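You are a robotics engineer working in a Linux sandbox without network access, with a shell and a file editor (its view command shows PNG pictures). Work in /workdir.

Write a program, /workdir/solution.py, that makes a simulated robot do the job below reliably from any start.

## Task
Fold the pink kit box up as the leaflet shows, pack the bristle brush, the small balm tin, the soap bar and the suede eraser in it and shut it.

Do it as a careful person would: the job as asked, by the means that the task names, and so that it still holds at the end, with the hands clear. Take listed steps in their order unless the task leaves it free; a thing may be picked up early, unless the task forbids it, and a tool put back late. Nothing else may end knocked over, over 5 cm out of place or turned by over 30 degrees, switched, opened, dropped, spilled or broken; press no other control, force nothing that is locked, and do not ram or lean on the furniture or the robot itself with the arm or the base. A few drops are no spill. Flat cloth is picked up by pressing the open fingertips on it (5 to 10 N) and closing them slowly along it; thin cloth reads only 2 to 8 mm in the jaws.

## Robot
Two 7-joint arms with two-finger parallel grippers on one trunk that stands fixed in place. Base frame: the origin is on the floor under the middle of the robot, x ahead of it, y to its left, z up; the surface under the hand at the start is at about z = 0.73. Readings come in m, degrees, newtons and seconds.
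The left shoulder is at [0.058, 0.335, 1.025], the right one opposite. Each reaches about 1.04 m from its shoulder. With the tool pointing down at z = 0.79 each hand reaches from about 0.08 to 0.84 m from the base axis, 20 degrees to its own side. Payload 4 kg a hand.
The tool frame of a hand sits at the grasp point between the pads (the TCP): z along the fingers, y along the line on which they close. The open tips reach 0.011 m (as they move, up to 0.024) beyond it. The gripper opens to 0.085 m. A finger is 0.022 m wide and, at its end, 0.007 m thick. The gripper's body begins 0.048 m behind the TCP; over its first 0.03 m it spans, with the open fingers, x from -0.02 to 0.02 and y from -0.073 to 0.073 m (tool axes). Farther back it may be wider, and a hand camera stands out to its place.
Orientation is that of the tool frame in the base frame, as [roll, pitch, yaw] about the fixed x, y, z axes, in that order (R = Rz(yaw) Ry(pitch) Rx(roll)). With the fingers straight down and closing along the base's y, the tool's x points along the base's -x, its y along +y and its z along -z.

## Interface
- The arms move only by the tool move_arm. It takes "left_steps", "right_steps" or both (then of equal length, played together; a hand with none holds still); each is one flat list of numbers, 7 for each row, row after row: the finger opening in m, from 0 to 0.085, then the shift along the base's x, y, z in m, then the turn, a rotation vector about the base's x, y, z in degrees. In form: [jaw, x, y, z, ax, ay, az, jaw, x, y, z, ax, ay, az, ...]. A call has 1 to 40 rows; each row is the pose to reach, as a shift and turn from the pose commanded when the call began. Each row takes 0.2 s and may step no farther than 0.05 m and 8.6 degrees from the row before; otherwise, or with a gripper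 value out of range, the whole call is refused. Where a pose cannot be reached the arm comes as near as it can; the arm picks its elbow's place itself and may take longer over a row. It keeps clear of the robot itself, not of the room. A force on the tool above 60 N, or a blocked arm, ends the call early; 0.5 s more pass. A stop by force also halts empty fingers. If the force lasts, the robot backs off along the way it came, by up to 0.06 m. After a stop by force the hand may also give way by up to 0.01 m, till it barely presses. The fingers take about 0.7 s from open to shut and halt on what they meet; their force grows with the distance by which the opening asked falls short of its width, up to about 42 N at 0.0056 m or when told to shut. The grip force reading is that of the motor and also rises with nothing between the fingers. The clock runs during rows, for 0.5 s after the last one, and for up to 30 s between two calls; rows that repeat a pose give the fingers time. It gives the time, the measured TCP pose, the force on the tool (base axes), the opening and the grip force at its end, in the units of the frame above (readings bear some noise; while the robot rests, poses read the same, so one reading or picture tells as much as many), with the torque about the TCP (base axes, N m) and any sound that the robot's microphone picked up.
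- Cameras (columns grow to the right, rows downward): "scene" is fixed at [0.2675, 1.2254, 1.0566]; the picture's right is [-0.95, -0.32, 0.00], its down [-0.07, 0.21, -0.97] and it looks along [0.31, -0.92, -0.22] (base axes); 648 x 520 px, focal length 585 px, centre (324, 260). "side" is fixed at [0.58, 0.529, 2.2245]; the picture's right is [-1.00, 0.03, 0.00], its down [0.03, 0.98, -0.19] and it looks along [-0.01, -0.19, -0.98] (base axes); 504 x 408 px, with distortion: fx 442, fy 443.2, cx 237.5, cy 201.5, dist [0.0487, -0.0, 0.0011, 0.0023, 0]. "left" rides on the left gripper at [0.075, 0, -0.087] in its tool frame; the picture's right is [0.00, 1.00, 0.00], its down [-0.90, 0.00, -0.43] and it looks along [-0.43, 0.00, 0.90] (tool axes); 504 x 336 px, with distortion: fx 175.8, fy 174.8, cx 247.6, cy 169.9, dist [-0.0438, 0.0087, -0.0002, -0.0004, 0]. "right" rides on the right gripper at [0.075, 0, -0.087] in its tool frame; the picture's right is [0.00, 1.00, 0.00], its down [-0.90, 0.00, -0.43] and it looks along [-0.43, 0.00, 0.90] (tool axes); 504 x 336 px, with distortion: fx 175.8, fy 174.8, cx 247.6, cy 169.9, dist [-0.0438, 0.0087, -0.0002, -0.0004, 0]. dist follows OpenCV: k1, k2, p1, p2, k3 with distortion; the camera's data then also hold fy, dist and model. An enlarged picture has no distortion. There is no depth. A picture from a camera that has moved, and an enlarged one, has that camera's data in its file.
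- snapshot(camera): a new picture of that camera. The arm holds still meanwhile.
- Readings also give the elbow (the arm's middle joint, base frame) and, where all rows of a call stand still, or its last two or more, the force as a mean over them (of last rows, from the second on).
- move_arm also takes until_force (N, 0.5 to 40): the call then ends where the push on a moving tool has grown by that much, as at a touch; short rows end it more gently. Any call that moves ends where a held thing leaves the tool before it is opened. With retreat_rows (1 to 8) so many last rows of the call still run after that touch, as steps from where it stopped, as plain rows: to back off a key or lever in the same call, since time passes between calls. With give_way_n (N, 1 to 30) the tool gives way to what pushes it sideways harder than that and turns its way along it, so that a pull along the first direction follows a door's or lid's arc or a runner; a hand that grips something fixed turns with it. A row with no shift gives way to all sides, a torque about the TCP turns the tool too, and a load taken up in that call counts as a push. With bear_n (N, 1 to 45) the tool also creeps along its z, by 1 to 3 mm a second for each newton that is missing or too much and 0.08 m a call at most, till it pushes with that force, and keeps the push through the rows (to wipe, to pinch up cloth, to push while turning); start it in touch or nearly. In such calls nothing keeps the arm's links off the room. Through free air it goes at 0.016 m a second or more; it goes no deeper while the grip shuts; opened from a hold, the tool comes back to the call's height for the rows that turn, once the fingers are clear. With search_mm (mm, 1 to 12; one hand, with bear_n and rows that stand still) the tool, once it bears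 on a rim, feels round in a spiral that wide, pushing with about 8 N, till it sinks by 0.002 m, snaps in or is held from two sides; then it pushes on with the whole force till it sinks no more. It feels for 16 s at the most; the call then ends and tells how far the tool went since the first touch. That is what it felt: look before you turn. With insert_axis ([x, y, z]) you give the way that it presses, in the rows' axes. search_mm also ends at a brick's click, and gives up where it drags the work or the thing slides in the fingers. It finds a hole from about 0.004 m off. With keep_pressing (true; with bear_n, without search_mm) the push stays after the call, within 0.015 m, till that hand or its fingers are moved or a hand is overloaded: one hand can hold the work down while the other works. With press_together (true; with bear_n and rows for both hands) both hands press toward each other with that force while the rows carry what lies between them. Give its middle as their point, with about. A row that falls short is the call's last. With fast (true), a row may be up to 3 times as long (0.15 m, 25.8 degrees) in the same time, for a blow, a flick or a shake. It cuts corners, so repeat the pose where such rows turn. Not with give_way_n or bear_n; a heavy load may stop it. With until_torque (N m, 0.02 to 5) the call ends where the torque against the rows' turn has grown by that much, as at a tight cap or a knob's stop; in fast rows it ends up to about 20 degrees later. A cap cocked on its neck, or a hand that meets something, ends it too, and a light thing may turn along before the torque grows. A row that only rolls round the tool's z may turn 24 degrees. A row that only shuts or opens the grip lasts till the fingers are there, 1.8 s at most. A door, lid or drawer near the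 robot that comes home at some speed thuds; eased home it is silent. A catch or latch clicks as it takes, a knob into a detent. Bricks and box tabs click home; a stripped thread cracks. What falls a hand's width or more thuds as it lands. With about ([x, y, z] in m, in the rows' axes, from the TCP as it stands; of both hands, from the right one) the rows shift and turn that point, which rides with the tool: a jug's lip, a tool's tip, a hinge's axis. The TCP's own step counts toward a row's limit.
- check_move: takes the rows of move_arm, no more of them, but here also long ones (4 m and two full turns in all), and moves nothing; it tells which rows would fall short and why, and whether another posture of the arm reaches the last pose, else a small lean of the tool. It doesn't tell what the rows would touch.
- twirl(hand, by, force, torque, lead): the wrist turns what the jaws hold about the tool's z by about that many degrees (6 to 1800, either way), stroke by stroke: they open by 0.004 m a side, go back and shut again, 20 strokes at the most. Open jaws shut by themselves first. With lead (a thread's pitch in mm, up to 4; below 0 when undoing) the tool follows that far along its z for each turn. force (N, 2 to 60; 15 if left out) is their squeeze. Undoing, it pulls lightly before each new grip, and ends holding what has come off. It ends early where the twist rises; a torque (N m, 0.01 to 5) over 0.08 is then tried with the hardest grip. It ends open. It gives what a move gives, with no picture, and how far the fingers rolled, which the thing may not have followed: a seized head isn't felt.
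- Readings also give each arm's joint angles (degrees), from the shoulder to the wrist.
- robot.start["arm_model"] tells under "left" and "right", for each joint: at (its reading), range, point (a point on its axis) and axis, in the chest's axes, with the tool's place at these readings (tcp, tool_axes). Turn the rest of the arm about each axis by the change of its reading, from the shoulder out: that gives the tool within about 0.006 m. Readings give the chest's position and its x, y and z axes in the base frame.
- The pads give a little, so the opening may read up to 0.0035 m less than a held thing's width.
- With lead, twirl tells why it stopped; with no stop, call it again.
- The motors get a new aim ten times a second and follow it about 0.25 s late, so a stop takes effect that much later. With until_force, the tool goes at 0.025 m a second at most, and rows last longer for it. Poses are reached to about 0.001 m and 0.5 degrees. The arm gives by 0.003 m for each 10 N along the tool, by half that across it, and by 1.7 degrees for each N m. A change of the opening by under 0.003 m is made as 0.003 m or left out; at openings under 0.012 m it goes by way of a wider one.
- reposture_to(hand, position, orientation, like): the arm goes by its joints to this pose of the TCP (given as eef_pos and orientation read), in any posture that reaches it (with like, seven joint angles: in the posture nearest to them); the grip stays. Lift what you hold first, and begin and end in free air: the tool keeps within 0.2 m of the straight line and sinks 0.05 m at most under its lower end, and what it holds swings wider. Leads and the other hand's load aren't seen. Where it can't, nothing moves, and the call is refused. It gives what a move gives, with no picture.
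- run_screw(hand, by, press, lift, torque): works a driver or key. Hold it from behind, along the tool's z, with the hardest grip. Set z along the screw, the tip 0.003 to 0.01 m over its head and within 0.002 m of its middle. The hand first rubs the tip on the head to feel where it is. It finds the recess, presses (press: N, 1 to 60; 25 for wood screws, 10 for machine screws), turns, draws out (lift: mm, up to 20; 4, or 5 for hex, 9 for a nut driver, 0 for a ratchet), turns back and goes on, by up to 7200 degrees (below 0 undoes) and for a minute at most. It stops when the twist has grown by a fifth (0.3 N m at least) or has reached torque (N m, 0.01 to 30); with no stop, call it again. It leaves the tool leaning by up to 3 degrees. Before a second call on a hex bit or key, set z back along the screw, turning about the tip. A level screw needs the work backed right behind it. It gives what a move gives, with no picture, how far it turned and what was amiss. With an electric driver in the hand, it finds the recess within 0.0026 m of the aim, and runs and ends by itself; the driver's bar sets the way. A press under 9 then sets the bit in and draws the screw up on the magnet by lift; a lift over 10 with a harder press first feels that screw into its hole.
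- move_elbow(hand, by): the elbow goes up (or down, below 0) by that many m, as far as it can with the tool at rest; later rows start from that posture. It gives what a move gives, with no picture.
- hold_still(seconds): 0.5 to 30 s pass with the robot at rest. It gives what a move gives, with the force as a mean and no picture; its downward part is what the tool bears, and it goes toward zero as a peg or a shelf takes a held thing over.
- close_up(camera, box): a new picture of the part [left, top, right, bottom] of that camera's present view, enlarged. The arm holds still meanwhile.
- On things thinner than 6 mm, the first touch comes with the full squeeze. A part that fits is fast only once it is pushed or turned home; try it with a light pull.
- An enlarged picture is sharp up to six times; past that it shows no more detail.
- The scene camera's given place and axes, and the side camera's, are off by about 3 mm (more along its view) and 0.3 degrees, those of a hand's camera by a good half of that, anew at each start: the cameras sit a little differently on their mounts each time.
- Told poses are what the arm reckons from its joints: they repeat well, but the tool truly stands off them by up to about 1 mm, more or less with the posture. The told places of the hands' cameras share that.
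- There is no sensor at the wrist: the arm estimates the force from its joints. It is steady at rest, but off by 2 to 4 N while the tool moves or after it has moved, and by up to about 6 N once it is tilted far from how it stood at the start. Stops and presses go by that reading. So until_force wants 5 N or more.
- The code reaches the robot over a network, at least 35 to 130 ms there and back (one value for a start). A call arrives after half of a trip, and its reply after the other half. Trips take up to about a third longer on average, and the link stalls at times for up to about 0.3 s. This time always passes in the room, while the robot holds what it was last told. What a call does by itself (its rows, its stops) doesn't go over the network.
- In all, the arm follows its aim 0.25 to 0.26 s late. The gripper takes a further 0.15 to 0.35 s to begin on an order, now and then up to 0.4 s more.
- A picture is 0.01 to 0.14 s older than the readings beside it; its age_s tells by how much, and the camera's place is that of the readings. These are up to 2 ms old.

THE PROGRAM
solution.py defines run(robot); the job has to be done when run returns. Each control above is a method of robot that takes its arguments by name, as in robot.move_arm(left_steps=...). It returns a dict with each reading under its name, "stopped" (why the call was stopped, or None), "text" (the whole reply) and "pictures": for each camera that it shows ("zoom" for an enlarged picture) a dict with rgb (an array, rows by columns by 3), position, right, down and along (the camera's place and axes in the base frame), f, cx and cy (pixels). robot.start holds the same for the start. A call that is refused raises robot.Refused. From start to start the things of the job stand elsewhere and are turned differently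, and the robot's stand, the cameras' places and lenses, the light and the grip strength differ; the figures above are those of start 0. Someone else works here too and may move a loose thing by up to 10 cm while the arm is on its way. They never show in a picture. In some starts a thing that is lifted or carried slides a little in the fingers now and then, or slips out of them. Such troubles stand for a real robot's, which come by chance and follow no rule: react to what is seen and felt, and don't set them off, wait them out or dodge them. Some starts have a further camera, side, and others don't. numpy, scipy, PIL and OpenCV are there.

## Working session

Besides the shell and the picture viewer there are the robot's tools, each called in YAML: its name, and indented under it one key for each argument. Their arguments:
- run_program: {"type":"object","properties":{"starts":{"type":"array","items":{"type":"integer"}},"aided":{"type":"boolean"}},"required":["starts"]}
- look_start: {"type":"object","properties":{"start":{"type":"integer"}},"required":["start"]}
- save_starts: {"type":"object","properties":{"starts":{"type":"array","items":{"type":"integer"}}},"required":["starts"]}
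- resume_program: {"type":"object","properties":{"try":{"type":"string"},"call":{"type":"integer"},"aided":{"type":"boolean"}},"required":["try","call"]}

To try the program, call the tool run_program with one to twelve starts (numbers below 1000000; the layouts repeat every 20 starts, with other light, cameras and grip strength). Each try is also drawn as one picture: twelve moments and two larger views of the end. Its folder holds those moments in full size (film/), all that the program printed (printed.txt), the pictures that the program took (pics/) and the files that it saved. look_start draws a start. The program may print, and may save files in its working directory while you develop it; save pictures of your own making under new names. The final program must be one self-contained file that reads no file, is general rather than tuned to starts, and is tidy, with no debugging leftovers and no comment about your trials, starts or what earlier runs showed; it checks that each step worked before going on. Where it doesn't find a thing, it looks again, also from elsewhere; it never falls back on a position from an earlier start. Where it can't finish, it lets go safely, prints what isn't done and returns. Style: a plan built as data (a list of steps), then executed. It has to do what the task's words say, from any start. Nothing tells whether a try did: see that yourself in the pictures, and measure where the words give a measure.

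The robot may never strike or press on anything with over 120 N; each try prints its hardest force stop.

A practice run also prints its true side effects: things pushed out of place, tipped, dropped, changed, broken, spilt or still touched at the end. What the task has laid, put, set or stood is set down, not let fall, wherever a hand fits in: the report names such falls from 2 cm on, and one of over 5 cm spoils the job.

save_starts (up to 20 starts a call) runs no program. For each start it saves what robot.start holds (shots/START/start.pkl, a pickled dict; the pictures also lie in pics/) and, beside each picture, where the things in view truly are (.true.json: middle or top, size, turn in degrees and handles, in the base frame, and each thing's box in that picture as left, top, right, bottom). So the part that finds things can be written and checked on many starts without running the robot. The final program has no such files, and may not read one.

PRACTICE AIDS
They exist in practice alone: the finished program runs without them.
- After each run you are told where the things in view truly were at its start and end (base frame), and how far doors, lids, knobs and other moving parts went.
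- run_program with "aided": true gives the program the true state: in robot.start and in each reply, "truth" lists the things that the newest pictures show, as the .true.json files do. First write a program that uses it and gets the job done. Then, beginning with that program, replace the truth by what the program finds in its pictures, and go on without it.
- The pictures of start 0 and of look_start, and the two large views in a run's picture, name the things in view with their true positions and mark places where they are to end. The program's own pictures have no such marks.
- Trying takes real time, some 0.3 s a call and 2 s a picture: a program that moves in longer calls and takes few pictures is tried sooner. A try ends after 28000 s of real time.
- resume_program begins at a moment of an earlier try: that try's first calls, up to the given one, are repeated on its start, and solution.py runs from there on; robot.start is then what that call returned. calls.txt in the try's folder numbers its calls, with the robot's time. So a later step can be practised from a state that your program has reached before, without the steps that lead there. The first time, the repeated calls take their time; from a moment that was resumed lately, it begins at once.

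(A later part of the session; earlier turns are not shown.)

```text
truly, at the start (base frame, m): pink kit box middle [0.435, 0.155, 0.731], turned -90.0 degrees; bristle brush middle [0.505, -0.16, 0.749], turned -90.0 degrees; pink kit box inside top [0.437, 0.155, 0.733], turned -90.0 degrees; small balm tin middle [0.43, -0.095, 0.748], turned -90.0 degrees; soap bar middle [0.425, -0.188, 0.748], turned -86.0 degrees; suede eraser middle [0.352, -0.13, 0.747], turned -95.0 degrees; goods board middle [0.43, -0.14, 0.734], turned -90.0 degrees; pink kit box left side middle [0.435, 0.271, 0.731], turned to 0.0 degrees (shut 90.0, open 0.0); pink kit box front wall middle [0.334, 0.155, 0.731], turned to -0.0 degrees (shut 90.0, open 0.0); pink kit box wall top middle [0.306, 0.155, 0.731], turned to -0.0 degrees (shut 90.0, open 0.0); pink kit box back wall middle [0.537, 0.155, 0.731], turned to -0.0 degrees (shut 90.0, open 0.0); pink kit box left front ear middle [0.333, 0.271, 0.731], turned to -0.0 degrees (shut 90.0, open 0.0); pink kit box left back ear middle [0.536, 0.271, 0.731], turned to 0.0 degrees (shut 90.0, open 0.0); pink kit box inner wall middle [0.279, 0.155, 0.731], turned to 0.0 degrees (shut 90.0, open 0.0); pink kit box right side middle [0.435, 0.039, 0.731], turned to 0.0 degrees (shut 90.0, open 0.0); pink kit box right front ear middle [0.333, 0.039, 0.731], turned to -0.0 degrees (shut 90.0, open 0.0)
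truly, at the end (base frame, m): pink kit box middle [0.354, 0.153, 0.731], turned -91.0 degrees; bristle brush middle [0.384, 0.186, 0.743], turned -91.0 degrees; pink kit box inside top [0.355, 0.153, 0.733], turned -91.0 degrees; small balm tin middle [0.33, 0.192, 0.742], turned -91.0 degrees; soap bar middle [0.332, 0.112, 0.742], turned -91.0 degrees; suede eraser middle [0.385, 0.108, 0.741], turned -91.0 degrees; pink kit box right lid wing middle [0.355, 0.065, 0.758], turned to 87.8 degrees (shut 90.0, open 0.0); pink kit box right side middle [0.353, 0.061, 0.756], turned to 89.5 degrees (shut 90.0, open 0.0); pink kit box lid middle [0.358, 0.153, 0.777], turned to 92.4 degrees (shut 90.0, open 0.0); pink kit box left lid wing middle [0.357, 0.241, 0.758], turned to 87.8 degrees (shut 90.0, open 0.0); pink kit box left back ear middle [0.428, 0.216, 0.756], turned to 89.7 degrees (shut 90.0, open 0.0); pink kit box left side middle [0.355, 0.245, 0.756], turned to 89.5 degrees (shut 90.0, open 0.0); pink kit box right back ear middle [0.426, 0.088, 0.756], turned to 89.7 degrees (shut 90.0, open 0.0); pink kit box wall top middle [0.28, 0.154, 0.781], turned to 87.7 degrees (shut 90.0, open 0.0); pink kit box right front ear middle [0.28, 0.091, 0.756], turned to 89.6 degrees (shut 90.0, open 0.0); pink kit box back wall middle [0.43, 0.152, 0.756], turned to 90.2 degrees (shut 90.0, open 0.0)
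truly, parts that move: pink kit box left side turns from 90 (shut) to 0 (open) degrees: 0 at the start, 0 to 137.5 on the way, 89.5 at the end; pink kit box front wall turns from 90 (shut) to 0 (open) degrees: -0 at the start, -0.1 to 90.7 on the way, 89.4 at the end; pink kit box wall top turns from 90 (shut) to 0 (open) degrees: -0 at the start, -0 to 89.1 on the way, 87.7 at the end; pink kit box back wall turns from 90 (shut) to 0 (open) degrees: -0 at the start, -1.9 to 90.6 on the way, 90.2 at the end; pink kit box left front ear turns from 90 (shut) to 0 (open) degrees: -0 at the start, -5.2 to 171.4 on the way, 89.6 at the end; pink kit box left back ear turns from 90 (shut) to 0 (open) degrees: 0 at the start, -5.2 to 172 on the way, 89.7 at the end; pink kit box inner wall turns from 90 (shut) to 0 (open) degrees: 0 at the start, 0 to 132.5 on the way, 91.5 at the end; pink kit box right side turns from 90 (shut) to 0 (open) degrees: 0 at the start, 0 to 137.2 on the way, 89.5 at the end
The box is folded, packed and shut.

start 332: the program ran to its end; ended at 636 s after 342 calls; force stops 0; side effects: none; picture: runs/118_start332/film.png
truly, at the start (base frame, m): pink kit box middle [0.498, 0.112, 0.731], turned -93.0 degrees; bristle brush middle [0.555, -0.21, 0.749], turned -90.0 degrees; pink kit box inside top [0.5, 0.112, 0.733], turned -93.0 degrees; small balm tin middle [0.48, -0.145, 0.748], turned -90.0 degrees; soap bar middle [0.475, -0.238, 0.748], turned -86.0 degrees; suede eraser middle [0.402, -0.18, 0.747], turned -95.0 degrees; pink kit box back wall middle [0.599, 0.106, 0.731], turned to -0.0 degrees (shut 90.0, open 0.0); pink kit box right side middle [0.492, -0.004, 0.731], turned to 0.0 degrees (shut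 90.0, open 0.0); pink kit box right back ear middle [0.592, -0.01, 0.731], turned to 0.0 degrees (shut 90.0, open 0.0); pink kit box left side middle [0.504, 0.228, 0.731], turned to 0.0 degrees (shut 90.0, open 0.0); pink kit box front wall middle [0.397, 0.117, 0.731], turned to -0.0 degrees (shut 90.0, open 0.0); pink kit box left back ear middle [0.605, 0.222, 0.731], turned to 0.0 degrees (shut 90.0, open 0.0); goods board middle [0.48, -0.19, 0.734], turned -90.0 degrees; pink kit box lid middle [0.695, 0.101, 0.731], turned to 0.0 degrees (shut 90.0, open 0.0); pink kit box wall top middle [0.369, 0.119, 0.731], turned to -0.0 degrees (shut 90.0, open 0.0); pink kit box right front ear middle [0.389, 0.001, 0.731], turned to -0.0 degrees (shut 90.0, open 0.0)
truly, at the end (base frame, m): pink kit box middle [0.414, 0.111, 0.731], turned -92.0 degrees; bristle brush middle [0.446, 0.144, 0.743], turned -92.0 degrees; pink kit box inside top [0.416, 0.111, 0.733], turned -92.0 degrees; small balm tin middle [0.392, 0.148, 0.742], turned -90.0 degrees; soap bar middle [0.392, 0.07, 0.742], turned -92.0 degrees; suede eraser middle [0.444, 0.064, 0.741], turned -91.0 degrees; pink kit box right lid wing middle [0.413, 0.023, 0.758], turned to 87.8 degrees (shut 90.0, open 0.0); pink kit box right side middle [0.41, 0.019, 0.756], turned to 89.5 degrees (shut 90.0, open 0.0); pink kit box lid middle [0.419, 0.111, 0.777], turned to 92.4 degrees (shut 90.0, open 0.0); pink kit box left lid wing middle [0.42, 0.198, 0.758], turned to 87.8 degrees (shut 90.0, open 0.0); pink kit box left back ear middle [0.49, 0.172, 0.756], turned to 89.7 degrees (shut 90.0, open 0.0); pink kit box left side middle [0.418, 0.203, 0.756], turned to 89.5 degrees (shut 90.0, open 0.0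); pink kit box right back ear middle [0.485, 0.044, 0.756], turned to 89.7 degrees (shut 90.0, open 0.0); pink kit box wall top middle [0.34, 0.114, 0.781], turned to 87.1 degrees (shut 90.0, open 0.0); pink kit box right front ear middle [0.338, 0.051, 0.756], turned to 89.6 degrees (shut 90.0, open 0.0); pink kit box back wall middle [0.49, 0.108, 0.756], turned to 90.2 degrees (shut 90.0, open 0.0)
truly, parts that move: pink kit box back wall turns from 90 (shut) to 0 (open) degrees: -0 at the start, -1.9 to 90.6 on the way, 90.2 at the end; pink kit box right side turns from 90 (shut) to 0 (open) degrees: 0 at the start, 0 to 137.2 on the way, 89.5 at the end; pink kit box right back ear turns from 90 (shut) to 0 (open) degrees: 0 at the start, -4.8 to 172 on the way, 89.7 at the end; pink kit box left side turns from 90 (shut) to 0 (open) degrees: 0 at the start, 0 to 136.4 on the way, 89.5 at the end; pink kit box front wall turns from 90 (shut) to 0 (open) degrees: -0 at the start, -0.1 to 90.7 on the way, 89.4 at the end; pink kit box left back ear turns from 90 (shut) to 0 (open) degrees: 0 at the start, -3.2 to 172 on the way, 89.7 at the end; pink kit box lid turns from 90 (shut) to 0 (open) degrees: 0 at the start, 0 to 92.4 on the way, 92.4 at the end; pink kit box wall top turns from 90 (shut) to 0 (open) degrees: -0 at the start, -0 to 88.6 on the way, 87.1 at the end
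The box is folded, packed and shut.

start 333: the program ran to its end; ended at 651 s after 345 calls; force stops 0; side effects: none; picture: runs/118_start333/film.png
truly, at the start (base frame, m): pink kit box middle [0.452, 0.161, 0.731], turned -92.0 degrees; bristle brush middle [0.505, -0.16, 0.749], turned -90.0 degrees; pink kit box inside top [0.454, 0.161, 0.733], turned -92.0 degrees; small balm tin middle [0.43, -0.095, 0.748], turned -90.0 degrees; soap bar middle [0.425, -0.188, 0.748], turned -86.0 degrees; suede eraser middle [0.352, -0.13, 0.747], turned -95.0 degrees; pink kit box left side middle [0.455, 0.278, 0.731], turned to 0.0 degrees (shut 90.0, open 0.0); pink kit box left back ear middle [0.556, 0.275, 0.731], turned to 0.0 degrees (shut 90.0, open 0.0); goods board middle [0.43, -0.14, 0.734], turned -90.0 degrees; pink kit box back wall middle [0.553, 0.159, 0.731], turned to -0.0 degrees (shut 90.0, open 0.0); pink kit box left front ear middle [0.353, 0.28, 0.731], turned to -0.0 degrees (shut 90.0, open 0.0); pink kit box front wall middle [0.351, 0.164, 0.731], turned to -0.0 degrees (shut 90.0, open 0.0); pink kit box left lid wing middle [0.655, 0.262, 0.731], turned to 0.0 degrees (shut 90.0, open 0.0); pink kit box wall top middle [0.323, 0.165, 0.731], turned to -0.0 degrees (shut 90.0, open 0.0); pink kit box lid middle [0.649, 0.156, 0.731], turned to 0.0 degrees (shut 90.0, open 0.0); pink kit box right side middle [0.449, 0.045, 0.731], turned to 0.0 degrees (shut 90.0, open 0.0)
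truly, at the end (base frame, m): pink kit box middle [0.372, 0.163, 0.731], turned -92.0 degrees; bristle brush middle [0.404, 0.195, 0.743], turned -92.0 degrees; pink kit box inside top [0.373, 0.163, 0.733], turned -92.0 degrees; small balm tin middle [0.35, 0.202, 0.742], turned -87.0 degrees; soap bar middle [0.348, 0.124, 0.742], turned -92.0 degrees; suede eraser middle [0.401, 0.117, 0.741], turned -92.0 degrees; pink kit box right lid wing middle [0.371, 0.075, 0.758], turned to 87.8 degrees (shut 90.0, open 0.0); pink kit box right side middle [0.368, 0.072, 0.756], turned to 89.5 degrees (shut 90.0, open 0.0); pink kit box lid middle [0.377, 0.163, 0.777], turned to 92.7 degrees (shut 90.0, open 0.0); pink kit box left lid wing middle [0.378, 0.251, 0.758], turned to 87.8 degrees (shut 90.0, open 0.0); pink kit box left back ear middle [0.447, 0.225, 0.756], turned to 89.7 degrees (shut 90.0, open 0.0); pink kit box left side middle [0.375, 0.255, 0.756], turned to 89.5 degrees (shut 90.0, open 0.0); pink kit box right back ear middle [0.443, 0.096, 0.756], turned to 89.7 degrees (shut 90.0, open 0.0); pink kit box wall top middle [0.298, 0.166, 0.781], turned to 86.5 degrees (shut 90.0, open 0.0); pink kit box right front ear middle [0.296, 0.103, 0.756], turned to 89.6 degrees (shut 90.0, open 0.0); pink kit box back wall middle [0.448, 0.16, 0.756], turned to 89.9 degrees (shut 90.0, open 0.0)
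truly, parts that move: pink kit box left side turns from 90 (shut) to 0 (open) degrees: 0 at the start, 0 to 137.2 on the way, 89.5 at the end; pink kit box left back ear turns from 90 (shut) to 0 (open) degrees: 0 at the start, -4.6 to 172 on the way, 89.7 at the end; pink kit box back wall turns from 90 (shut) to 0 (open) degrees: -0 at the start, -1.7 to 90.6 on the way, 89.9 at the end; pink kit box left front ear turns from 90 (shut) to 0 (open) degrees: -0 at the start, -4.6 to 171.9 on the way, 89.6 at the end; pink kit box front wall turns from 90 (shut) to 0 (open) degrees: -0 at the start, -0.1 to 90.7 on the way, 89.4 at the end; pink kit box left lid wing turns from 90 (shut) to 0 (open) degrees: 0 at the start, 0 to 95.1 on the way, 87.8 at the end; pink kit box wall top turns from 90 (shut) to 0 (open) degrees: -0 at the start, -0 to 87.9 on the way, 86.5 at the end; pink kit box lid turns from 90 (shut) to 0 (open) degrees: 0 at the start, 0 to 92.7 on the way, 92.7 at the end
The box is folded, packed and shut.

start 334: the program ran to its end; ended at 626 s after 337 calls; force stops 0; side effects: none; picture: runs/118_start334/film.png
truly, at the start (base frame, m): pink kit box middle [0.458, 0.115, 0.731], turned -85.0 degrees; bristle brush middle [0.505, -0.21, 0.749], turned -90.0 degrees; pink kit box inside top [0.459, 0.115, 0.733], turned -85.0 degrees; small balm tin middle [0.43, -0.145, 0.748], turned -90.0 degrees; soap bar middle [0.425, -0.238, 0.748], turned -86.0 degrees; suede eraser middle [0.352, -0.18, 0.747], turned -95.0 degrees; goods board middle [0.43, -0.19, 0.734], turned -90.0 degrees; pink kit box front wall middle [0.357, 0.107, 0.731], turned to -0.0 degrees (shut 90.0, open 0.0); pink kit box left side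 middle [0.448, 0.231, 0.731], turned to 0.0 degrees (shut 90.0, open 0.0); pink kit box back wall middle [0.559, 0.124, 0.731], turned to -0.0 degrees (shut 90.0, open 0.0); pink kit box wall top middle [0.329, 0.105, 0.731], turned to -0.0 degrees (shut 90.0, open 0.0); pink kit box right side middle [0.467, -0.001, 0.731], turned to 0.0 degrees (shut 90.0, open 0.0); pink kit box left front ear middle [0.346, 0.222, 0.731], turned to -0.0 degrees (shut 90.0, open 0.0); pink kit box inner wall middle [0.302, 0.102, 0.731], turned to 0.0 degrees (shut 90.0, open 0.0); pink kit box right front ear middle [0.365, -0.009, 0.731], turned to -0.0 degrees (shut 90.0, open 0.0); pink kit box left back ear middle [0.548, 0.239, 0.731], turned to 0.0 degrees (shut 90.0, open 0.0)
truly, at the end (base frame, m): pink kit box middle [0.38, 0.105, 0.731], turned -86.0 degrees; bristle brush middle [0.408, 0.141, 0.743], turned -86.0 degrees; small balm tin middle [0.354, 0.14, 0.742], turned -91.0 degrees; soap bar middle [0.362, 0.061, 0.742], turned -86.0 degrees; suede eraser middle [0.414, 0.061, 0.741], turned -86.0 degrees; pink kit box right lid wing middle [0.389, 0.017, 0.758], turned to 87.8 degrees (shut 90.0, open 0.0); pink kit box right side middle [0.386, 0.013, 0.756], turned to 89.5 degrees (shut 90.0, open 0.0); pink kit box left lid wing middle [0.377, 0.192, 0.758], turned to 87.8 degrees (shut 90.0, open 0.0); pink kit box lid middle [0.385, 0.105, 0.777], turned to 92.7 degrees (shut 90.0, open 0.0); pink kit box left back ear middle [0.449, 0.174, 0.756], turned to 90.0 degrees (shut 90.0, open 0.0); pink kit box left side middle [0.374, 0.196, 0.756], turned to 89.5 degrees (shut 90.0, open 0.0); pink kit box right back ear middle [0.457, 0.046, 0.756], turned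 to 89.9 degrees (shut 90.0, open 0.0); pink kit box wall top middle [0.307, 0.1, 0.781], turned to 86.2 degrees (shut 90.0, open 0.0); pink kit box back wall middle [0.456, 0.11, 0.756], turned to 89.9 degrees (shut 90.0, open 0.0); pink kit box left front ear middle [0.303, 0.162, 0.756], turned to 89.6 degrees (shut 90.0, open 0.0); pink kit box inner wall middle [0.31, 0.1, 0.757], turned to 92.9 degrees (shut 90.0, open 0.0)
truly, parts that move: pink kit box front wall turns from 90 (shut) to 0 (open) degrees: -0 at the start, -0.1 to 90.7 on the way, 89.4 at the end; pink kit box left side turns from 90 (shut) to 0 (open) degrees: 0 at the start, 0 to 137 on the way, 89.5 at the end; pink kit box back wall turns from 90 (shut) to 0 (open) degrees: -0 at the start, -1.7 to 90.6 on the way, 89.9 at the end; pink kit box wall top turns from 90 (shut) to 0 (open) degrees: -0 at the start, -0 to 87.7 on the way, 86.2 at the end; pink kit box right side turns from 90 (shut) to 0 (open) degrees: 0 at the start, 0 to 136.7 on the way, 89.5 at the end; pink kit box left front ear turns from 90 (shut) to 0 (open) degrees: -0 at the start, -4.4 to 172 on the way, 89.6 at the end; pink kit box inner wall turns from 90 (shut) to 0 (open) degrees: 0 at the start, 0 to 136.1 on the way, 92.9 at the end; pink kit box right front ear turns from 90 (shut) to 0 (open) degrees: -0 at the start, -3.9 to 171.5 on the way, 89.6 at the end
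The box is folded, packed and shut.
```

View /workdir/runs/118_start323/film.png

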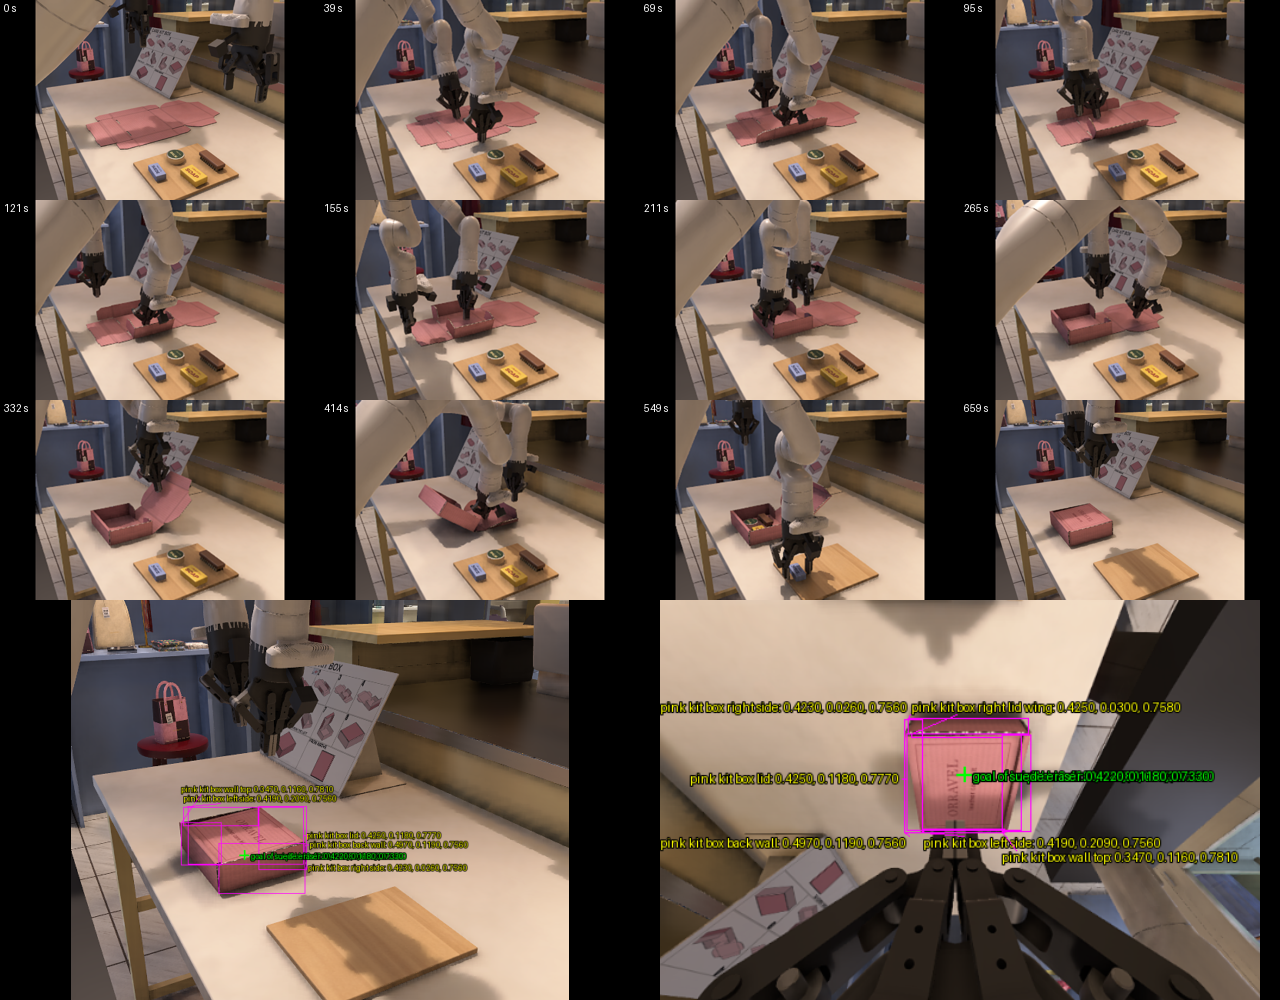

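```bash
cd /workdir && sed -n 175,490p solution.py
```

```text
            numbers += [float(np.clip(q[6], 0, 0.085)), *(q[:3] - start[:3]).tolist(), *spin.tolist()]
        return numbers


# ---------------------------------------------------------------- the things

TABLE, BOARD, CARD = 0.73, 0.009, 0.003
HALF_X, HALF_Y, WALL, LID, FLAP = 0.0765, 0.0915, 0.0495, 0.144, 0.0405

# size: length, width and height; patch: the coloured part of the top; spot, heading: how it goes into the box
Good = namedtuple("Good", "size patch spot heading")
GOODS = {
    "bristle brush": Good((0.082, 0.028, 0.021), (0.082, 0.029), (0.031, 0.033), -90),
    "small balm tin": Good((0.05, 0.05, 0.018), (0.041, 0.04), (-0.024, 0.038), 0),
    "soap bar": Good((0.062, 0.04, 0.018), (0.063, 0.041), (-0.021, -0.04), -90),
    "suede eraser": Good((0.054, 0.028, 0.017), (0.055, 0.029), (0.032, -0.047), -90),
}


def is_round(name):
    return GOODS[name].size[0] == GOODS[name].size[1]


def mirrored(half):
    return half + [(x, -y) for x, y in half[::-1]]


def cut_blank():
    """{panel: (parent, outline)}, drawn in mm with x toward the lid. Each outline closes along its crease."""
    panels = {
        "base": (None, mirrored([(-76.5, 91.5), (76.5, 91.5)])),
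        "front wall": ("base", mirrored([(-76.5, 93), (-125, 93)])),
        "wall top": ("front wall", mirrored([(-125, 90), (-132, 90)])),
        "inner wall": ("wall top", mirrored([(-132, 89), (-179.5, 86), (-179.5, 67), (-182.5, 65), (-182.5, 35),
                                             (-179.5, 33)])),
        "back wall": ("base", mirrored([(76.5, 92), (126, 92)])),
        "lid": ("back wall", mirrored([(126, 87), (270, 87)])),
        "flap": ("lid", mirrored([(270, 82), (310, 70.5)])),
    }
    for hand, s in SIGN.items():
        for name, parent, outline in (
            ("side", "base", [(-73.5, 91.5), (-73.5, 140.5), (73.5, 140.5), (73.5, 91.5)]),
            ("front ear", hand + " side", [(-73.5, 94.5), (-132.5, 94.5), (-132.5, 129), (-113, 139), (-73.5, 139)]),
            ("back ear", hand + " side", [(73.5, 94), (130.5, 94), (130.5, 129), (110, 139), (73.5, 139)]),
            ("wing", "lid", [(130, 87), (140, 104), (157, 118), (178, 128), (246.5, 128), (263, 87)]),
        ):
            panels[f"{hand} {name}"] = (parent, [(x, s * y) for x, y in outline])
    return {name: (parent, np.c_[np.array(outline) / 1000, np.full(len(outline), CARD / 2)])
            for name, (parent, outline) in panels.items()}


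PANELS = cut_blank()
FOLDS = [name for name in PANELS if name != "base"]
CREASES = {("front wall", 2), ("wall top", 2), ("back wall", 2), ("lid", 1), ("lid", 2), ("lid", 3),
           *((hand + " side", edge) for hand in HANDS for edge in (1, 3))}
CORNERS = np.array(mirrored([(-0.069, 0.09), (0.072, 0.09)]))
WALLS = np.linspace(CORNERS, np.roll(CORNERS, 1, axis=0), 40).reshape(-1, 2)
SLOT = np.array([(-72.5, 32, 3), (-68, 32, 3), (-68, 68, 3), (-72.5, 68, 3)]) / 1000


class Box:
    """Where the blank lies (x, y, yaw) and how far each of its panels is folded."""

    def __init__(self, place, angle=None):
        self.place = vec(*place)
        self.angle = dict.fromkeys(FOLDS, 0.0) if angle is None else dict(angle)
        self.axes = turn((0, 0, 1), self.place[2])

    def point(self, x, y, z):
        return vec(*self.place[:2], TABLE) + self.axes @ vec(x, y, z)

    def local(self, x, y):
        return (vec(x, y) - self.place[:2]) @ self.axes[:2, :2]

    def pose(self, point, heading, lean=(0, 0), jaw=0.0, spot=(0, 0, 0)):
        """A hand's pose, given in the box's axes."""
        return pose(self.point(*point), heading + self.place[2], self.axes[:2, :2] @ lean, jaw, spot)

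    def contains(self, place):
        return np.all(abs(self.local(*place)) < (HALF_X, HALF_Y))

    def walls(self):
        """Points (x, y) all round the inside of the tray's walls."""
        return WALLS @ self.axes[:2, :2].T + self.place[:2]

    def shapes(self):
        """{panel: (outline, normal)} and the outlines of the slots, in the base frame."""
        frames = {"base": (self.axes, self.point(0, 0, 0))}
        for name in FOLDS:
            parent, outline = PANELS[name]
            axes, origin = frames[parent]
            crease = outline[-1] - outline[0]
            crease *= np.sign(np.cross(crease, outline[1] - outline[0])[2]) / np.linalg.norm(crease)
            folded = axes @ turn(crease, self.angle[name])
            frames[name] = folded, origin + (axes - folded) @ outline[0]
        panels = {name: (PANELS[name][1] @ axes.T + origin, axes[:, 2]) for name, (axes, origin) in frames.items()}
        return panels, [SLOT * (1, s, 1) @ self.axes.T + self.point(0, 0, 0) for s in (1, -1)]


# ---------------------------------------------------------------- sight

# Colours are the pinkness and the warmth of log RGB, as against the table; shade hardly changes them.
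COLOUR_AXES = np.float32([(1, -1.7, 0.7), (0.5, 0.5, -1)])
COLOUR_SPREAD = np.float32([0.05, 0.09])
COLOURS = {"table": (0, 0), "board": (-0.02, 0.33), "card": (0.37, 0.18), "bristle brush": (0.15, 0.29),
           "small balm tin": (-0.26, 0.08), "soap bar": (-0.27, 0.66), "suede eraser": (0.09, -0.31)}
CUT_EDGE = 100
# fault: how much a patch differs in size from the top of the good that lies flat
Seen = namedtuple("Seen", "fault place yaw length")
FLAT, UNSEEN = 0.35, Seen(1.5, None, 0, 0)
# What the gripper hides from its own camera, as (down, right) over the focal length
SHUT_FINGERS = mirrored([(0.06, 0.11), (0.28, 0.18), (0.29, 0.47), (1.2, 1.8)])
OPEN_FINGERS = mirrored([(0.58, 0.25), (0.08, 0.27), (0.08, 0.52), (0.38, 0.78), (0.66, 1.6), (1.8, 1.8)])


def surest(sightings):
    return min(sightings, key=lambda seen: seen.fault)


class View:
    """A picture of a hand's camera, freed of distortion. `table` is the table's colour, if it is known."""

    def __init__(self, hand, picture, table=None, fingers=SHUT_FINGERS):
        self.hand = hand
        self.origin = vec(*picture["position"])
        self.axes = np.c_[picture["right"], picture["down"], picture["along"]]
        self.focal = vec(picture["f"], picture.get("fy", picture["f"]))
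        self.centre = vec(picture["cx"], picture["cy"])
        lens = np.array([[self.focal[0], 0, self.centre[0]], [0, self.focal[1], self.centre[1]], [0, 0, 1]])
        rgb = cv2.undistort(picture["rgb"].astype(np.float32), lens, vec(*picture.get("dist", [0] * 5)))
        self.size = rgb.shape[1::-1]
        light = cv2.GaussianBlur(rgb.sum(2), (0, 0), 2)
        self.light = light / np.percentile(light, 80)
        self.lit = np.clip(self.light * 6 - 0.7, 0, 1)
        self.free = cv2.fillPoly(np.ones_like(light), [np.int32(np.fliplr(fingers) * self.focal + self.centre)], 0)
        self.trust = self.lit * self.free
        colour = np.log(cv2.GaussianBlur(rgb, (0, 0), 0.6) + 4) @ COLOUR_AXES.T
        self.table = np.median(colour[self.trust > 0.9], axis=0) if table is None else table
        self.colour = colour - self.table
        self.pink = np.clip((self.colour[..., 0] - 0.04) / 0.32, 0, 1)

    def pixels(self, points, mount):
        """Where points fall in the picture; `mount` corrects the camera's place (mm) and axes (degrees)."""
        seen = ((points - self.origin) @ self.axes - mount[:3] / 1000) @ turn(mount[3:], 1)
        return seen[..., :2] / np.maximum(seen[..., 2:], 0.01) * self.focal + self.centre

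    def draw(self, shapes, mount):
        """The pink that the blank would show: its faces count fully, its cut edges little."""
        panels, slots = shapes
        canvas = np.zeros((self.size[1] * 3, self.size[0] * 3), np.uint8)
        fine = lambda points: np.int32((self.pixels(np.array(points), mount) * 3 + 1) * 16)
        nearness = lambda middle: 3 * middle[2] - np.linalg.norm(middle - self.origin)
        for name in sorted(panels, key=lambda name: nearness(panels[name][0].mean(0))):
            outline, normal = panels[name]
            up = normal * CARD / 2 * np.sign((self.origin - outline[0]) @ normal)
            face, back = fine([outline + up, outline - up])
            for edge in range(len(face)):
                cut = edge > 0 and name != "base" and (name, edge) not in CREASES
                band = np.array([face[edge - 1], face[edge], back[edge], back[edge - 1]])
                cv2.fillConvexPoly(canvas, band, CUT_EDGE if cut else 255, shift=4)
            cv2.fillPoly(canvas, [face], 255, shift=4)
            if name == "base":
                cv2.fillPoly(canvas, fine(slots), CUT_EDGE, shift=4)
        drawn = cv2.resize(canvas, self.size, interpolation=cv2.INTER_AREA).astype(np.float32) / 255
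        return cv2.GaussianBlur(drawn, (0, 0), 1.2) ** 2

    def misfit(self, shapes, mount, blur):
        gap, stride = (self.draw(shapes, mount) - self.pink) * self.trust, max(1, int(blur))
        return cv2.GaussianBlur(gap, (0, 0), blur)[::stride, ::stride].ravel() * stride

    def likeness(self, name):
        """For each pixel, how likely it shows this thing. Very dark pixels count only if they are green."""
        seen = np.maximum(self.colour, (-0.3, -1))
        odds = {kind: np.exp(-np.sum(((seen - colour) / COLOUR_SPREAD) ** 2, axis=2) / 2)
                for kind, colour in COLOURS.items()}
        return odds[name] / (sum(odds.values()) + np.exp(-12)) * np.maximum(self.lit, seen[..., 0] < -0.2)

    def from_above(self, image, middle, radius, mount):
        """An image of this view, laid on the level of `middle` with a pixel for each mm, and each pixel's (x, y)."""
        span = np.arange(-radius, radius, 0.001)
        grid = np.dstack([*np.meshgrid(span, span), np.zeros((len(span),) * 2)]) + middle
        return cv2.remap(np.float32(image), np.float32(self.pixels(grid, mount)), None, cv2.INTER_LINEAR), grid[..., :2]

    def patches(self, image, *area):
        """Outlines (x, y) of the patches where an image of this view is high."""
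        image, places = self.from_above(image * self.free, *area)
        mask = np.uint8(image > 0.5)
        for operation, size in ((cv2.MORPH_CLOSE, 5), (cv2.MORPH_OPEN, 7)):
            mask = cv2.morphologyEx(mask, operation, cv2.getStructuringElement(cv2.MORPH_ELLIPSE, (size, size)))
        outlines = cv2.findContours(mask, cv2.RETR_EXTERNAL, cv2.CHAIN_APPROX_NONE)[0]
        return [np.float32(places[outline[:, 0, 1], outline[:, 0, 0]]) for outline in outlines]

    def disc(self, diameter, *area):
        """The middle of the best round edge of that diameter, light or dark, and the share of it that shows."""
        image, places = self.from_above(np.dstack([np.log(self.light + 0.05), self.free]), *area)
        slope = np.gradient(image[..., 0], axis=1) + 1j * np.gradient(image[..., 0], axis=0)
        edges = slope ** 2 / (abs(slope) ** 2 + 1e-4) * (image[..., 1] > 0.99)
        spokes = np.add.outer(1j * np.arange(-40, 41), np.arange(-40, 41))
        ring = np.exp(-((abs(spokes) - diameter * 500) / 1.5) ** 2)
        share = fftconvolve(edges, ring / ring.sum() * np.exp(-2j * np.angle(spokes)), "same").real
        return places.reshape(-1, 2)[share.argmax()], share.max()


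def descend(misfit, start, spread, step, blurs):
    """Gauss-Newton on pictures, from blurred to sharp. Each value is drawn to its start, by its spread."""
    values = start.copy()
    for blur in blurs:
        steps = step * max(1, blur / 2)
        for _ in range(6):
            now = misfit(values, blur)
            slope = np.array([(misfit(values + d, blur) - misfit(values - d, blur)) / (2 * d.sum())
                              for d in np.diag(steps)])
            weighed = slope / (1 + (now / max(1, int(blur)) / 0.4) ** 2)
            change = np.linalg.solve(weighed @ slope.T + np.diag(spread ** -2.0),
                                     weighed @ now + (values - start) / spread ** 2)
            values -= change
            if np.all(abs(change) < 0.15 * steps):
                break
    return values


class Sight:
    """Finds the box, by matching its folded outline, and the goods, by colour, in the hands' pictures."""

    SPREAD, STEP = (0.05, 0.05, 10), (0.001, 0.001, 0.3)

    def __init__(self):
        self.mounts = dict.fromkeys(HANDS, np.zeros(6))

    def misfit(self, views, box, blur, mounts=None):
        shapes = box.shapes()
        return np.concatenate([view.misfit(shapes, (mounts or self.mounts)[view.hand], blur) for view in views])

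    def cost(self, views, box):
        return np.sum(self.misfit(views, box, 1.5) ** 2)

    def matches(self, views, box):
        """Whether the pink in and around the box's outline is mostly what the box explains."""
        shared = either = 0
        for view in views:
            drawn = view.draw(box.shapes(), self.mounts[view.hand])
            near = view.trust * cv2.dilate(drawn, np.ones((21, 21)))
            shared += np.sum(near * np.minimum(drawn, view.pink))
            either += np.sum(near * np.maximum(drawn, view.pink))
        return shared > max(0.65 * either, 2000)

    def fit(self, views, box, blurs, folds=()):
        """The box nearby, with these folds free, that matches the pictures best."""
        build = lambda values: Box(values[:3], {**box.angle, **dict(zip(folds, values[3:]))})
        return build(descend(lambda values, blur: self.misfit(views, build(values), blur),
                             np.r_[box.place, [box.angle[name] for name in folds]],
                             np.r_[self.SPREAD, [8] * len(folds)], np.r_[self.STEP, [1.5] * len(folds)], blurs))

    def search(self, views, box):
        """The box at the largest pink patch, wherever that lies."""
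        found = [box]
        middle = np.mean([outline.mean(0) for outline, _ in Box((0, 0, 0), box.angle).shapes()[0].values()], axis=0)
        for view in views:
            patches = view.patches(view.pink * view.lit, box.point(0.05, 0, CARD), 0.4, self.mounts[view.hand])
            for patch in sorted(patches, key=cv2.contourArea)[-1:]:
                for yaw in (0, 90, 180, -90):
                    place = (*(patch.mean(0) - (turn((0, 0, 1), yaw) @ middle)[:2]), yaw)
                    found.append(self.fit(views, Box(place, box.angle), (16, 8, 3)))
        return min(found, key=lambda box: self.cost(views, box))

    def calibrate(self, views, box):
        """From views with each hand turned two ways, learn how the cameras sit. Returns the box."""
        mounts = lambda values: dict(zip(HANDS, values[3:].reshape(2, 6)))
        values = descend(lambda values, blur: self.misfit(views, Box(values[:3], box.angle), blur, mounts(values)),
                         np.r_[box.place, np.zeros(12)], np.r_[self.SPREAD, np.tile(np.repeat((1.5, 0.2), 3), 2)],
                         np.r_[self.STEP, np.tile(np.repeat((1, 0.2), 3), 2)], (3, 1.5, 0.7))
        self.mounts = mounts(values)
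        return Box(values[:3], box.angle)

    def track(self, views, box, expected):
        """The box after a step that should have brought some folds to the expected angles."""
        found = []
        for angle in ({**box.angle, **expected}, box.angle):
            guess = self.fit(views, Box(box.place, angle), (8, 3))
            for name in [*expected] * min(2, len(expected)):
                trials = [Box(guess.place, {**guess.angle, name: a}) for a in (angle[name], *range(0, 121, 6))]
                guess = min(trials, key=lambda trial: self.cost(views, trial)
                            + 0.3 * abs(trial.angle[name] - angle[name]))
            found.append(self.fit(views, guess, (3, 1.5, 0.7), [*expected]))
            if all(abs(found[0].angle[name] - expected[name]) < 10 for name in expected):
                break
        return min(found, key=lambda box: self.cost(views, box))

    def outlines(self, view, name, middle, radius):
        """The patches of a good's colour, if it stands on the level of `middle` and within `radius` of it."""
        return view.patches(view.likeness(name), middle + (0, 0, GOODS[name].size[2]), radius, self.mounts[view.hand])

    def rims(self, view, names, middle):
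        """Points (x, y) round those of these goods that lie near `middle`. Specks of their colours don't count."""
        points = [patch + (patch - patch.mean(0)) * (GOODS[name].size[0] / GOODS[name].patch[0] - 1)
                  for name in names for patch in self.outlines(view, name, middle, 0.16)
                  if cv2.contourArea(patch) > 0.00025]
        return np.concatenate([np.empty((0, 2)), *points])

    def find(self, view, name, middle, radius):
        """The patch that is most like the good. The tin may also lie on its lid and show a disc of bare metal."""
        good, found = GOODS[name], [UNSEEN]
        for patch in self.outlines(view, name, middle, radius):
            centre, sides, yaw = cv2.minAreaRect(patch * 1000)
            fault = np.sum(abs(np.log((vec(max(sides), min(sides)) + 1) / 1000 / good.patch)))
            found.append(Seen(fault, vec(*centre) / 1000, yaw + 90 * (sides[1] > sides[0]), max(sides) / 1000))
        if is_round(name) and surest(found).fault > FLAT:
            place, share = view.disc(0.92 * good.size[0], middle + (0, 0, good.size[2]), radius, self.mounts[view.hand])
            if share > 0.72:
                found.append(Seen(1.2 - share, place, 0, good.size[0]))
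        return surest(found)


# ---------------------------------------------------------------- the work

SQUEEZE = 0.005
```

run_program:
  starts: [335,336,337,338,339,340,341,342,343,346,349,354]

```text
start 335: the program ran to its end; ended at 615 s after 338 calls; force stops 0; side effects: none; picture: runs/119_start335/film.png
truly, at the start (base frame, m): pink kit box middle [0.439, 0.159, 0.731], turned -92.0 degrees; bristle brush middle [0.505, -0.16, 0.749], turned -90.0 degrees; pink kit box inside top [0.44, 0.159, 0.733], turned -92.0 degrees; small balm tin middle [0.43, -0.095, 0.748], turned -90.0 degrees; soap bar middle [0.425, -0.188, 0.748], turned -86.0 degrees; suede eraser middle [0.352, -0.13, 0.747], turned -95.0 degrees; pink kit box back wall middle [0.54, 0.156, 0.731], turned to -0.0 degrees (shut 90.0, open 0.0); pink kit box left back ear middle [0.543, 0.272, 0.731], turned to 0.0 degrees (shut 90.0, open 0.0); pink kit box lid middle [0.636, 0.153, 0.731], turned to 0.0 degrees (shut 90.0, open 0.0); pink kit box right back ear middle [0.536, 0.04, 0.731], turned to 0.0 degrees (shut 90.0, open 0.0); pink kit box left side middle [0.442, 0.276, 0.731], turned to 0.0 degrees (shut 90.0, open 0.0); pink kit box right side middle [0.435, 0.043, 0.731], turned to 0.0 degrees (shut 90.0, open 0.0); goods board middle [0.43, -0.14, 0.734], turned -90.0 degrees; pink kit box left lid wing middle [0.642, 0.259, 0.731], turned to 0.0 degrees (shut 90.0, open 0.0); pink kit box right lid wing middle [0.636, 0.047, 0.731], turned to 0.0 degrees (shut 90.0, open 0.0); pink kit box front wall middle [0.338, 0.163, 0.731], turned to -0.0 degrees (shut 90.0, open 0.0)
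truly, at the end (base frame, m): pink kit box middle [0.357, 0.162, 0.731], turned -92.0 degrees; bristle brush middle [0.39, 0.194, 0.743], turned -91.0 degrees; small balm tin middle [0.335, 0.2, 0.742], turned -90.0 degrees; soap bar middle [0.336, 0.122, 0.742], turned -92.0 degrees; suede eraser middle [0.388, 0.114, 0.741], turned -91.0 degrees; pink kit box right lid wing middle [0.357, 0.074, 0.758], turned to 87.8 degrees (shut 90.0, open 0.0); pink kit box right side middle [0.354, 0.07, 0.756], turned to 89.5 degrees (shut 90.0, open 0.0); pink kit box left lid wing middle [0.362, 0.249, 0.758], turned to 87.8 degrees (shut 90.0, open 0.0); pink kit box left back ear middle [0.432, 0.224, 0.756], turned to 89.8 degrees (shut 90.0, open 0.0); pink kit box lid middle [0.361, 0.162, 0.777], turned to 92.3 degrees (shut 90.0, open 0.0); pink kit box left side middle [0.359, 0.254, 0.756], turned to 89.5 degrees (shut 90.0, open 0.0); pink kit box right back ear middle [0.428, 0.096, 0.756], turned to 89.8 degrees (shut 90.0, open 0.0); pink kit box wall top middle [0.283, 0.164, 0.781], turned to 86.8 degrees (shut 90.0, open 0.0); pink kit box right front ear middle [0.282, 0.101, 0.756], turned to 89.6 degrees (shut 90.0, open 0.0); pink kit box back wall middle [0.433, 0.16, 0.756], turned to 90.3 degrees (shut 90.0, open 0.0); pink kit box left front ear middle [0.285, 0.226, 0.756], turned to 89.6 degrees (shut 90.0, open 0.0)
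truly, parts that move: pink kit box back wall turns from 90 (shut) to 0 (open) degrees: -0 at the start, -1.1 to 90.6 on the way, 90.3 at the end; pink kit box left back ear turns from 90 (shut) to 0 (open) degrees: 0 at the start, -3.8 to 172 on the way, 89.8 at the end; pink kit box lid turns from 90 (shut) to 0 (open) degrees: 0 at the start, 0 to 92.3 on the way, 92.3 at the end; pink kit box right back ear turns from 90 (shut) to 0 (open) degrees: 0 at the start, -5.1 to 172 on the way, 89.8 at the end; pink kit box left side turns from 90 (shut) to 0 (open) degrees: 0 at the start, 0 to 136.7 on the way, 89.5 at the end; pink kit box right side turns from 90 (shut) to 0 (open) degrees: 0 at the start, 0 to 137.5 on the way, 89.5 at the end; pink kit box left lid wing turns from 90 (shut) to 0 (open) degrees: 0 at the start, 0 to 94.8 on the way, 87.8 at the end; pink kit box right lid wing turns from 90 (shut) to 0 (open) degrees: 0 at the start, 0 to 94.1 on the way, 87.8 at the end
The box is folded, packed and shut.

start 336: the program ran to its end; ended at 632 s after 350 calls; force stops 0; side effects: none; picture: runs/119_start336/film.png
truly, at the start (base frame, m): pink kit box middle [0.435, 0.155, 0.731], turned -90.0 degrees; bristle brush middle [0.505, -0.16, 0.749], turned -90.0 degrees; pink kit box inside top [0.437, 0.155, 0.733], turned -90.0 degrees; small balm tin middle [0.43, -0.095, 0.748], turned -90.0 degrees; soap bar middle [0.425, -0.188, 0.748], turned -86.0 degrees; suede eraser middle [0.352, -0.13, 0.747], turned -95.0 degrees; pink kit box left back ear middle [0.536, 0.271, 0.731], turned to 0.0 degrees (shut 90.0, open 0.0); pink kit box left side middle [0.435, 0.271, 0.731], turned to 0.0 degrees (shut 90.0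, open 0.0); pink kit box back wall middle [0.537, 0.155, 0.731], turned to -0.0 degrees (shut 90.0, open 0.0); pink kit box left lid wing middle [0.636, 0.261, 0.731], turned to 0.0 degrees (shut 90.0, open 0.0); pink kit box left front ear middle [0.333, 0.271, 0.731], turned to -0.0 degrees (shut 90.0, open 0.0); pink kit box lid middle [0.633, 0.155, 0.731], turned to 0.0 degrees (shut 90.0, open 0.0); pink kit box front wall middle [0.334, 0.155, 0.731], turned to -0.0 degrees (shut 90.0, open 0.0); goods board middle [0.43, -0.14, 0.734], turned -90.0 degrees; pink kit box wall top middle [0.306, 0.155, 0.731], turned to -0.0 degrees (shut 90.0, open 0.0); pink kit box right back ear middle [0.536, 0.039, 0.731], turned to 0.0 degrees (shut 90.0, open 0.0)
truly, at the end (base frame, m): pink kit box middle [0.353, 0.153, 0.731], turned -90.0 degrees; bristle brush middle [0.384, 0.185, 0.743], turned -90.0 degrees; pink kit box inside top [0.355, 0.153, 0.733], turned -90.0 degrees; small balm tin middle [0.329, 0.19, 0.742], turned -91.0 degrees; soap bar middle [0.334, 0.11, 0.742], turned -89.0 degrees; suede eraser middle [0.386, 0.106, 0.741], turned -90.0 degrees; pink kit box right lid wing middle [0.356, 0.065, 0.758], turned to 87.8 degrees (shut 90.0, open 0.0); pink kit box right side middle [0.354, 0.061, 0.756], turned to 89.5 degrees (shut 90.0, open 0.0); pink kit box lid middle [0.358, 0.153, 0.777], turned to 92.8 degrees (shut 90.0, open 0.0); pink kit box left lid wing middle [0.356, 0.24, 0.758], turned to 87.8 degrees (shut 90.0, open 0.0); pink kit box left back ear middle [0.426, 0.217, 0.756], turned to 89.6 degrees (shut 90.0, open 0.0); pink kit box left side middle [0.353, 0.244, 0.756], turned to 89.5 degrees (shut 90.0, open 0.0); pink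 kit box right back ear middle [0.427, 0.089, 0.756], turned to 89.6 degrees (shut 90.0, open 0.0); pink kit box wall top middle [0.28, 0.152, 0.781], turned to 86.7 degrees (shut 90.0, open 0.0); pink kit box right front ear middle [0.28, 0.09, 0.756], turned to 89.6 degrees (shut 90.0, open 0.0); pink kit box back wall middle [0.43, 0.153, 0.756], turned to 89.8 degrees (shut 90.0, open 0.0)
truly, parts that move: pink kit box left back ear turns from 90 (shut) to 0 (open) degrees: 0 at the start, -3.9 to 172 on the way, 89.6 at the end; pink kit box left side turns from 90 (shut) to 0 (open) degrees: 0 at the start, 0 to 136.8 on the way, 89.5 at the end; pink kit box back wall turns from 90 (shut) to 0 (open) degrees: -0 at the start, -1.6 to 90.6 on the way, 89.8 at the end; pink kit box left lid wing turns from 90 (shut) to 0 (open) degrees: 0 at the start, 0 to 93.5 on the way, 87.8 at the end; pink kit box left front ear turns from 90 (shut) to 0 (open) degrees: -0 at the start, -3.9 to 172 on the way, 89.6 at the end; pink kit box lid turns from 90 (shut) to 0 (open) degrees: 0 at the start, 0 to 92.8 on the way, 92.8 at the end; pink kit box front wall turns from 90 (shut) to 0 (open) degrees: -0 at the start, -0.1 to 90.8 on the way, 89.4 at the end; pink kit box wall top turns from 90 (shut) to 0 (open) degrees: -0 at the start, -0 to 88.2 on the way, 86.7 at the end
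pack the suede eraser: stopped in row 7 (right hand): the held thing left the tool; the commanded pose is now the measured one
The box is folded, packed and shut.

start 337: the program ran to its end; ended at 626 s after 337 calls; force stops 0; side effects: none; picture: runs/119_start337/film.png
truly, at the start (base frame, m): pink kit box middle [0.435, 0.155, 0.731], turned -90.0 degrees; bristle brush middle [0.505, -0.16, 0.749], turned -90.0 degrees; pink kit box inside top [0.437, 0.155, 0.733], turned -90.0 degrees; small balm tin middle [0.43, -0.095, 0.748], turned -90.0 degrees; soap bar middle [0.425, -0.188, 0.748], turned -86.0 degrees; suede eraser middle [0.352, -0.13, 0.747], turned -95.0 degrees; pink kit box back wall middle [0.537, 0.155, 0.731], turned to -0.0 degrees (shut 90.0, open 0.0); pink kit box left back ear middle [0.536, 0.271, 0.731], turned to 0.0 degrees (shut 90.0, open 0.0); pink kit box left side middle [0.435, 0.271, 0.731], turned to 0.0 degrees (shut 90.0, open 0.0); pink kit box lid middle [0.633, 0.155, 0.731], turned to 0.0 degrees (shut 90.0, open 0.0); pink kit box left lid wing middle [0.636, 0.261, 0.731], turned to 0.0 degrees (shut 90.0, open 0.0); pink kit box right back ear middle [0.536, 0.039, 0.731], turned to 0.0 degrees (shut 90.0, open 0.0); pink kit box front wall middle [0.334, 0.155, 0.731], turned to -0.0 degrees (shut 90.0, open 0.0); pink kit box left front ear middle [0.333, 0.271, 0.731], turned to -0.0 degrees (shut 90.0, open 0.0); pink kit box right side middle [0.435, 0.039, 0.731], turned to 0.0 degrees (shut 90.0, open 0.0); goods board middle [0.43, -0.14, 0.734], turned -90.0 degrees
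truly, at the end (base frame, m): pink kit box middle [0.354, 0.151, 0.731], turned -90.0 degrees; bristle brush middle [0.386, 0.185, 0.743], turned -90.0 degrees; pink kit box inside top [0.356, 0.151, 0.733], turned -90.0 degrees; small balm tin middle [0.332, 0.19, 0.742], turned -91.0 degrees; soap bar middle [0.333, 0.111, 0.742], turned -91.0 degrees; suede eraser middle [0.386, 0.106, 0.741], turned -91.0 degrees; pink kit box right lid wing middle [0.356, 0.064, 0.758], turned to 87.8 degrees (shut 90.0, open 0.0); pink kit box right side middle [0.354, 0.06, 0.756], turned to 89.5 degrees (shut 90.0, open 0.0); pink kit box lid middle [0.359, 0.151, 0.777], turned to 92.5 degrees (shut 90.0, open 0.0); pink kit box left lid wing middle [0.357, 0.239, 0.758], turned to 87.8 degrees (shut 90.0, open 0.0); pink kit box left back ear middle [0.428, 0.215, 0.756], turned to 89.7 degrees (shut 90.0, open 0.0); pink kit box left side middle [0.355, 0.243, 0.756], turned to 89.5 degrees (shut 90.0, open 0.0); pink kit box right back ear middle [0.427, 0.087, 0.756], turned to 89.7 degrees (shut 90.0, open 0.0); pink kit box wall top middle [0.281, 0.152, 0.781], turned to 87.9 degrees (shut 90.0, open 0.0); pink kit box right front ear middle [0.28, 0.089, 0.756], turned to 89.6 degrees (shut 90.0, open 0.0); pink kit box back wall middle [0.431, 0.151, 0.756], turned to 90.1 degrees (shut 90.0, open 0.0)
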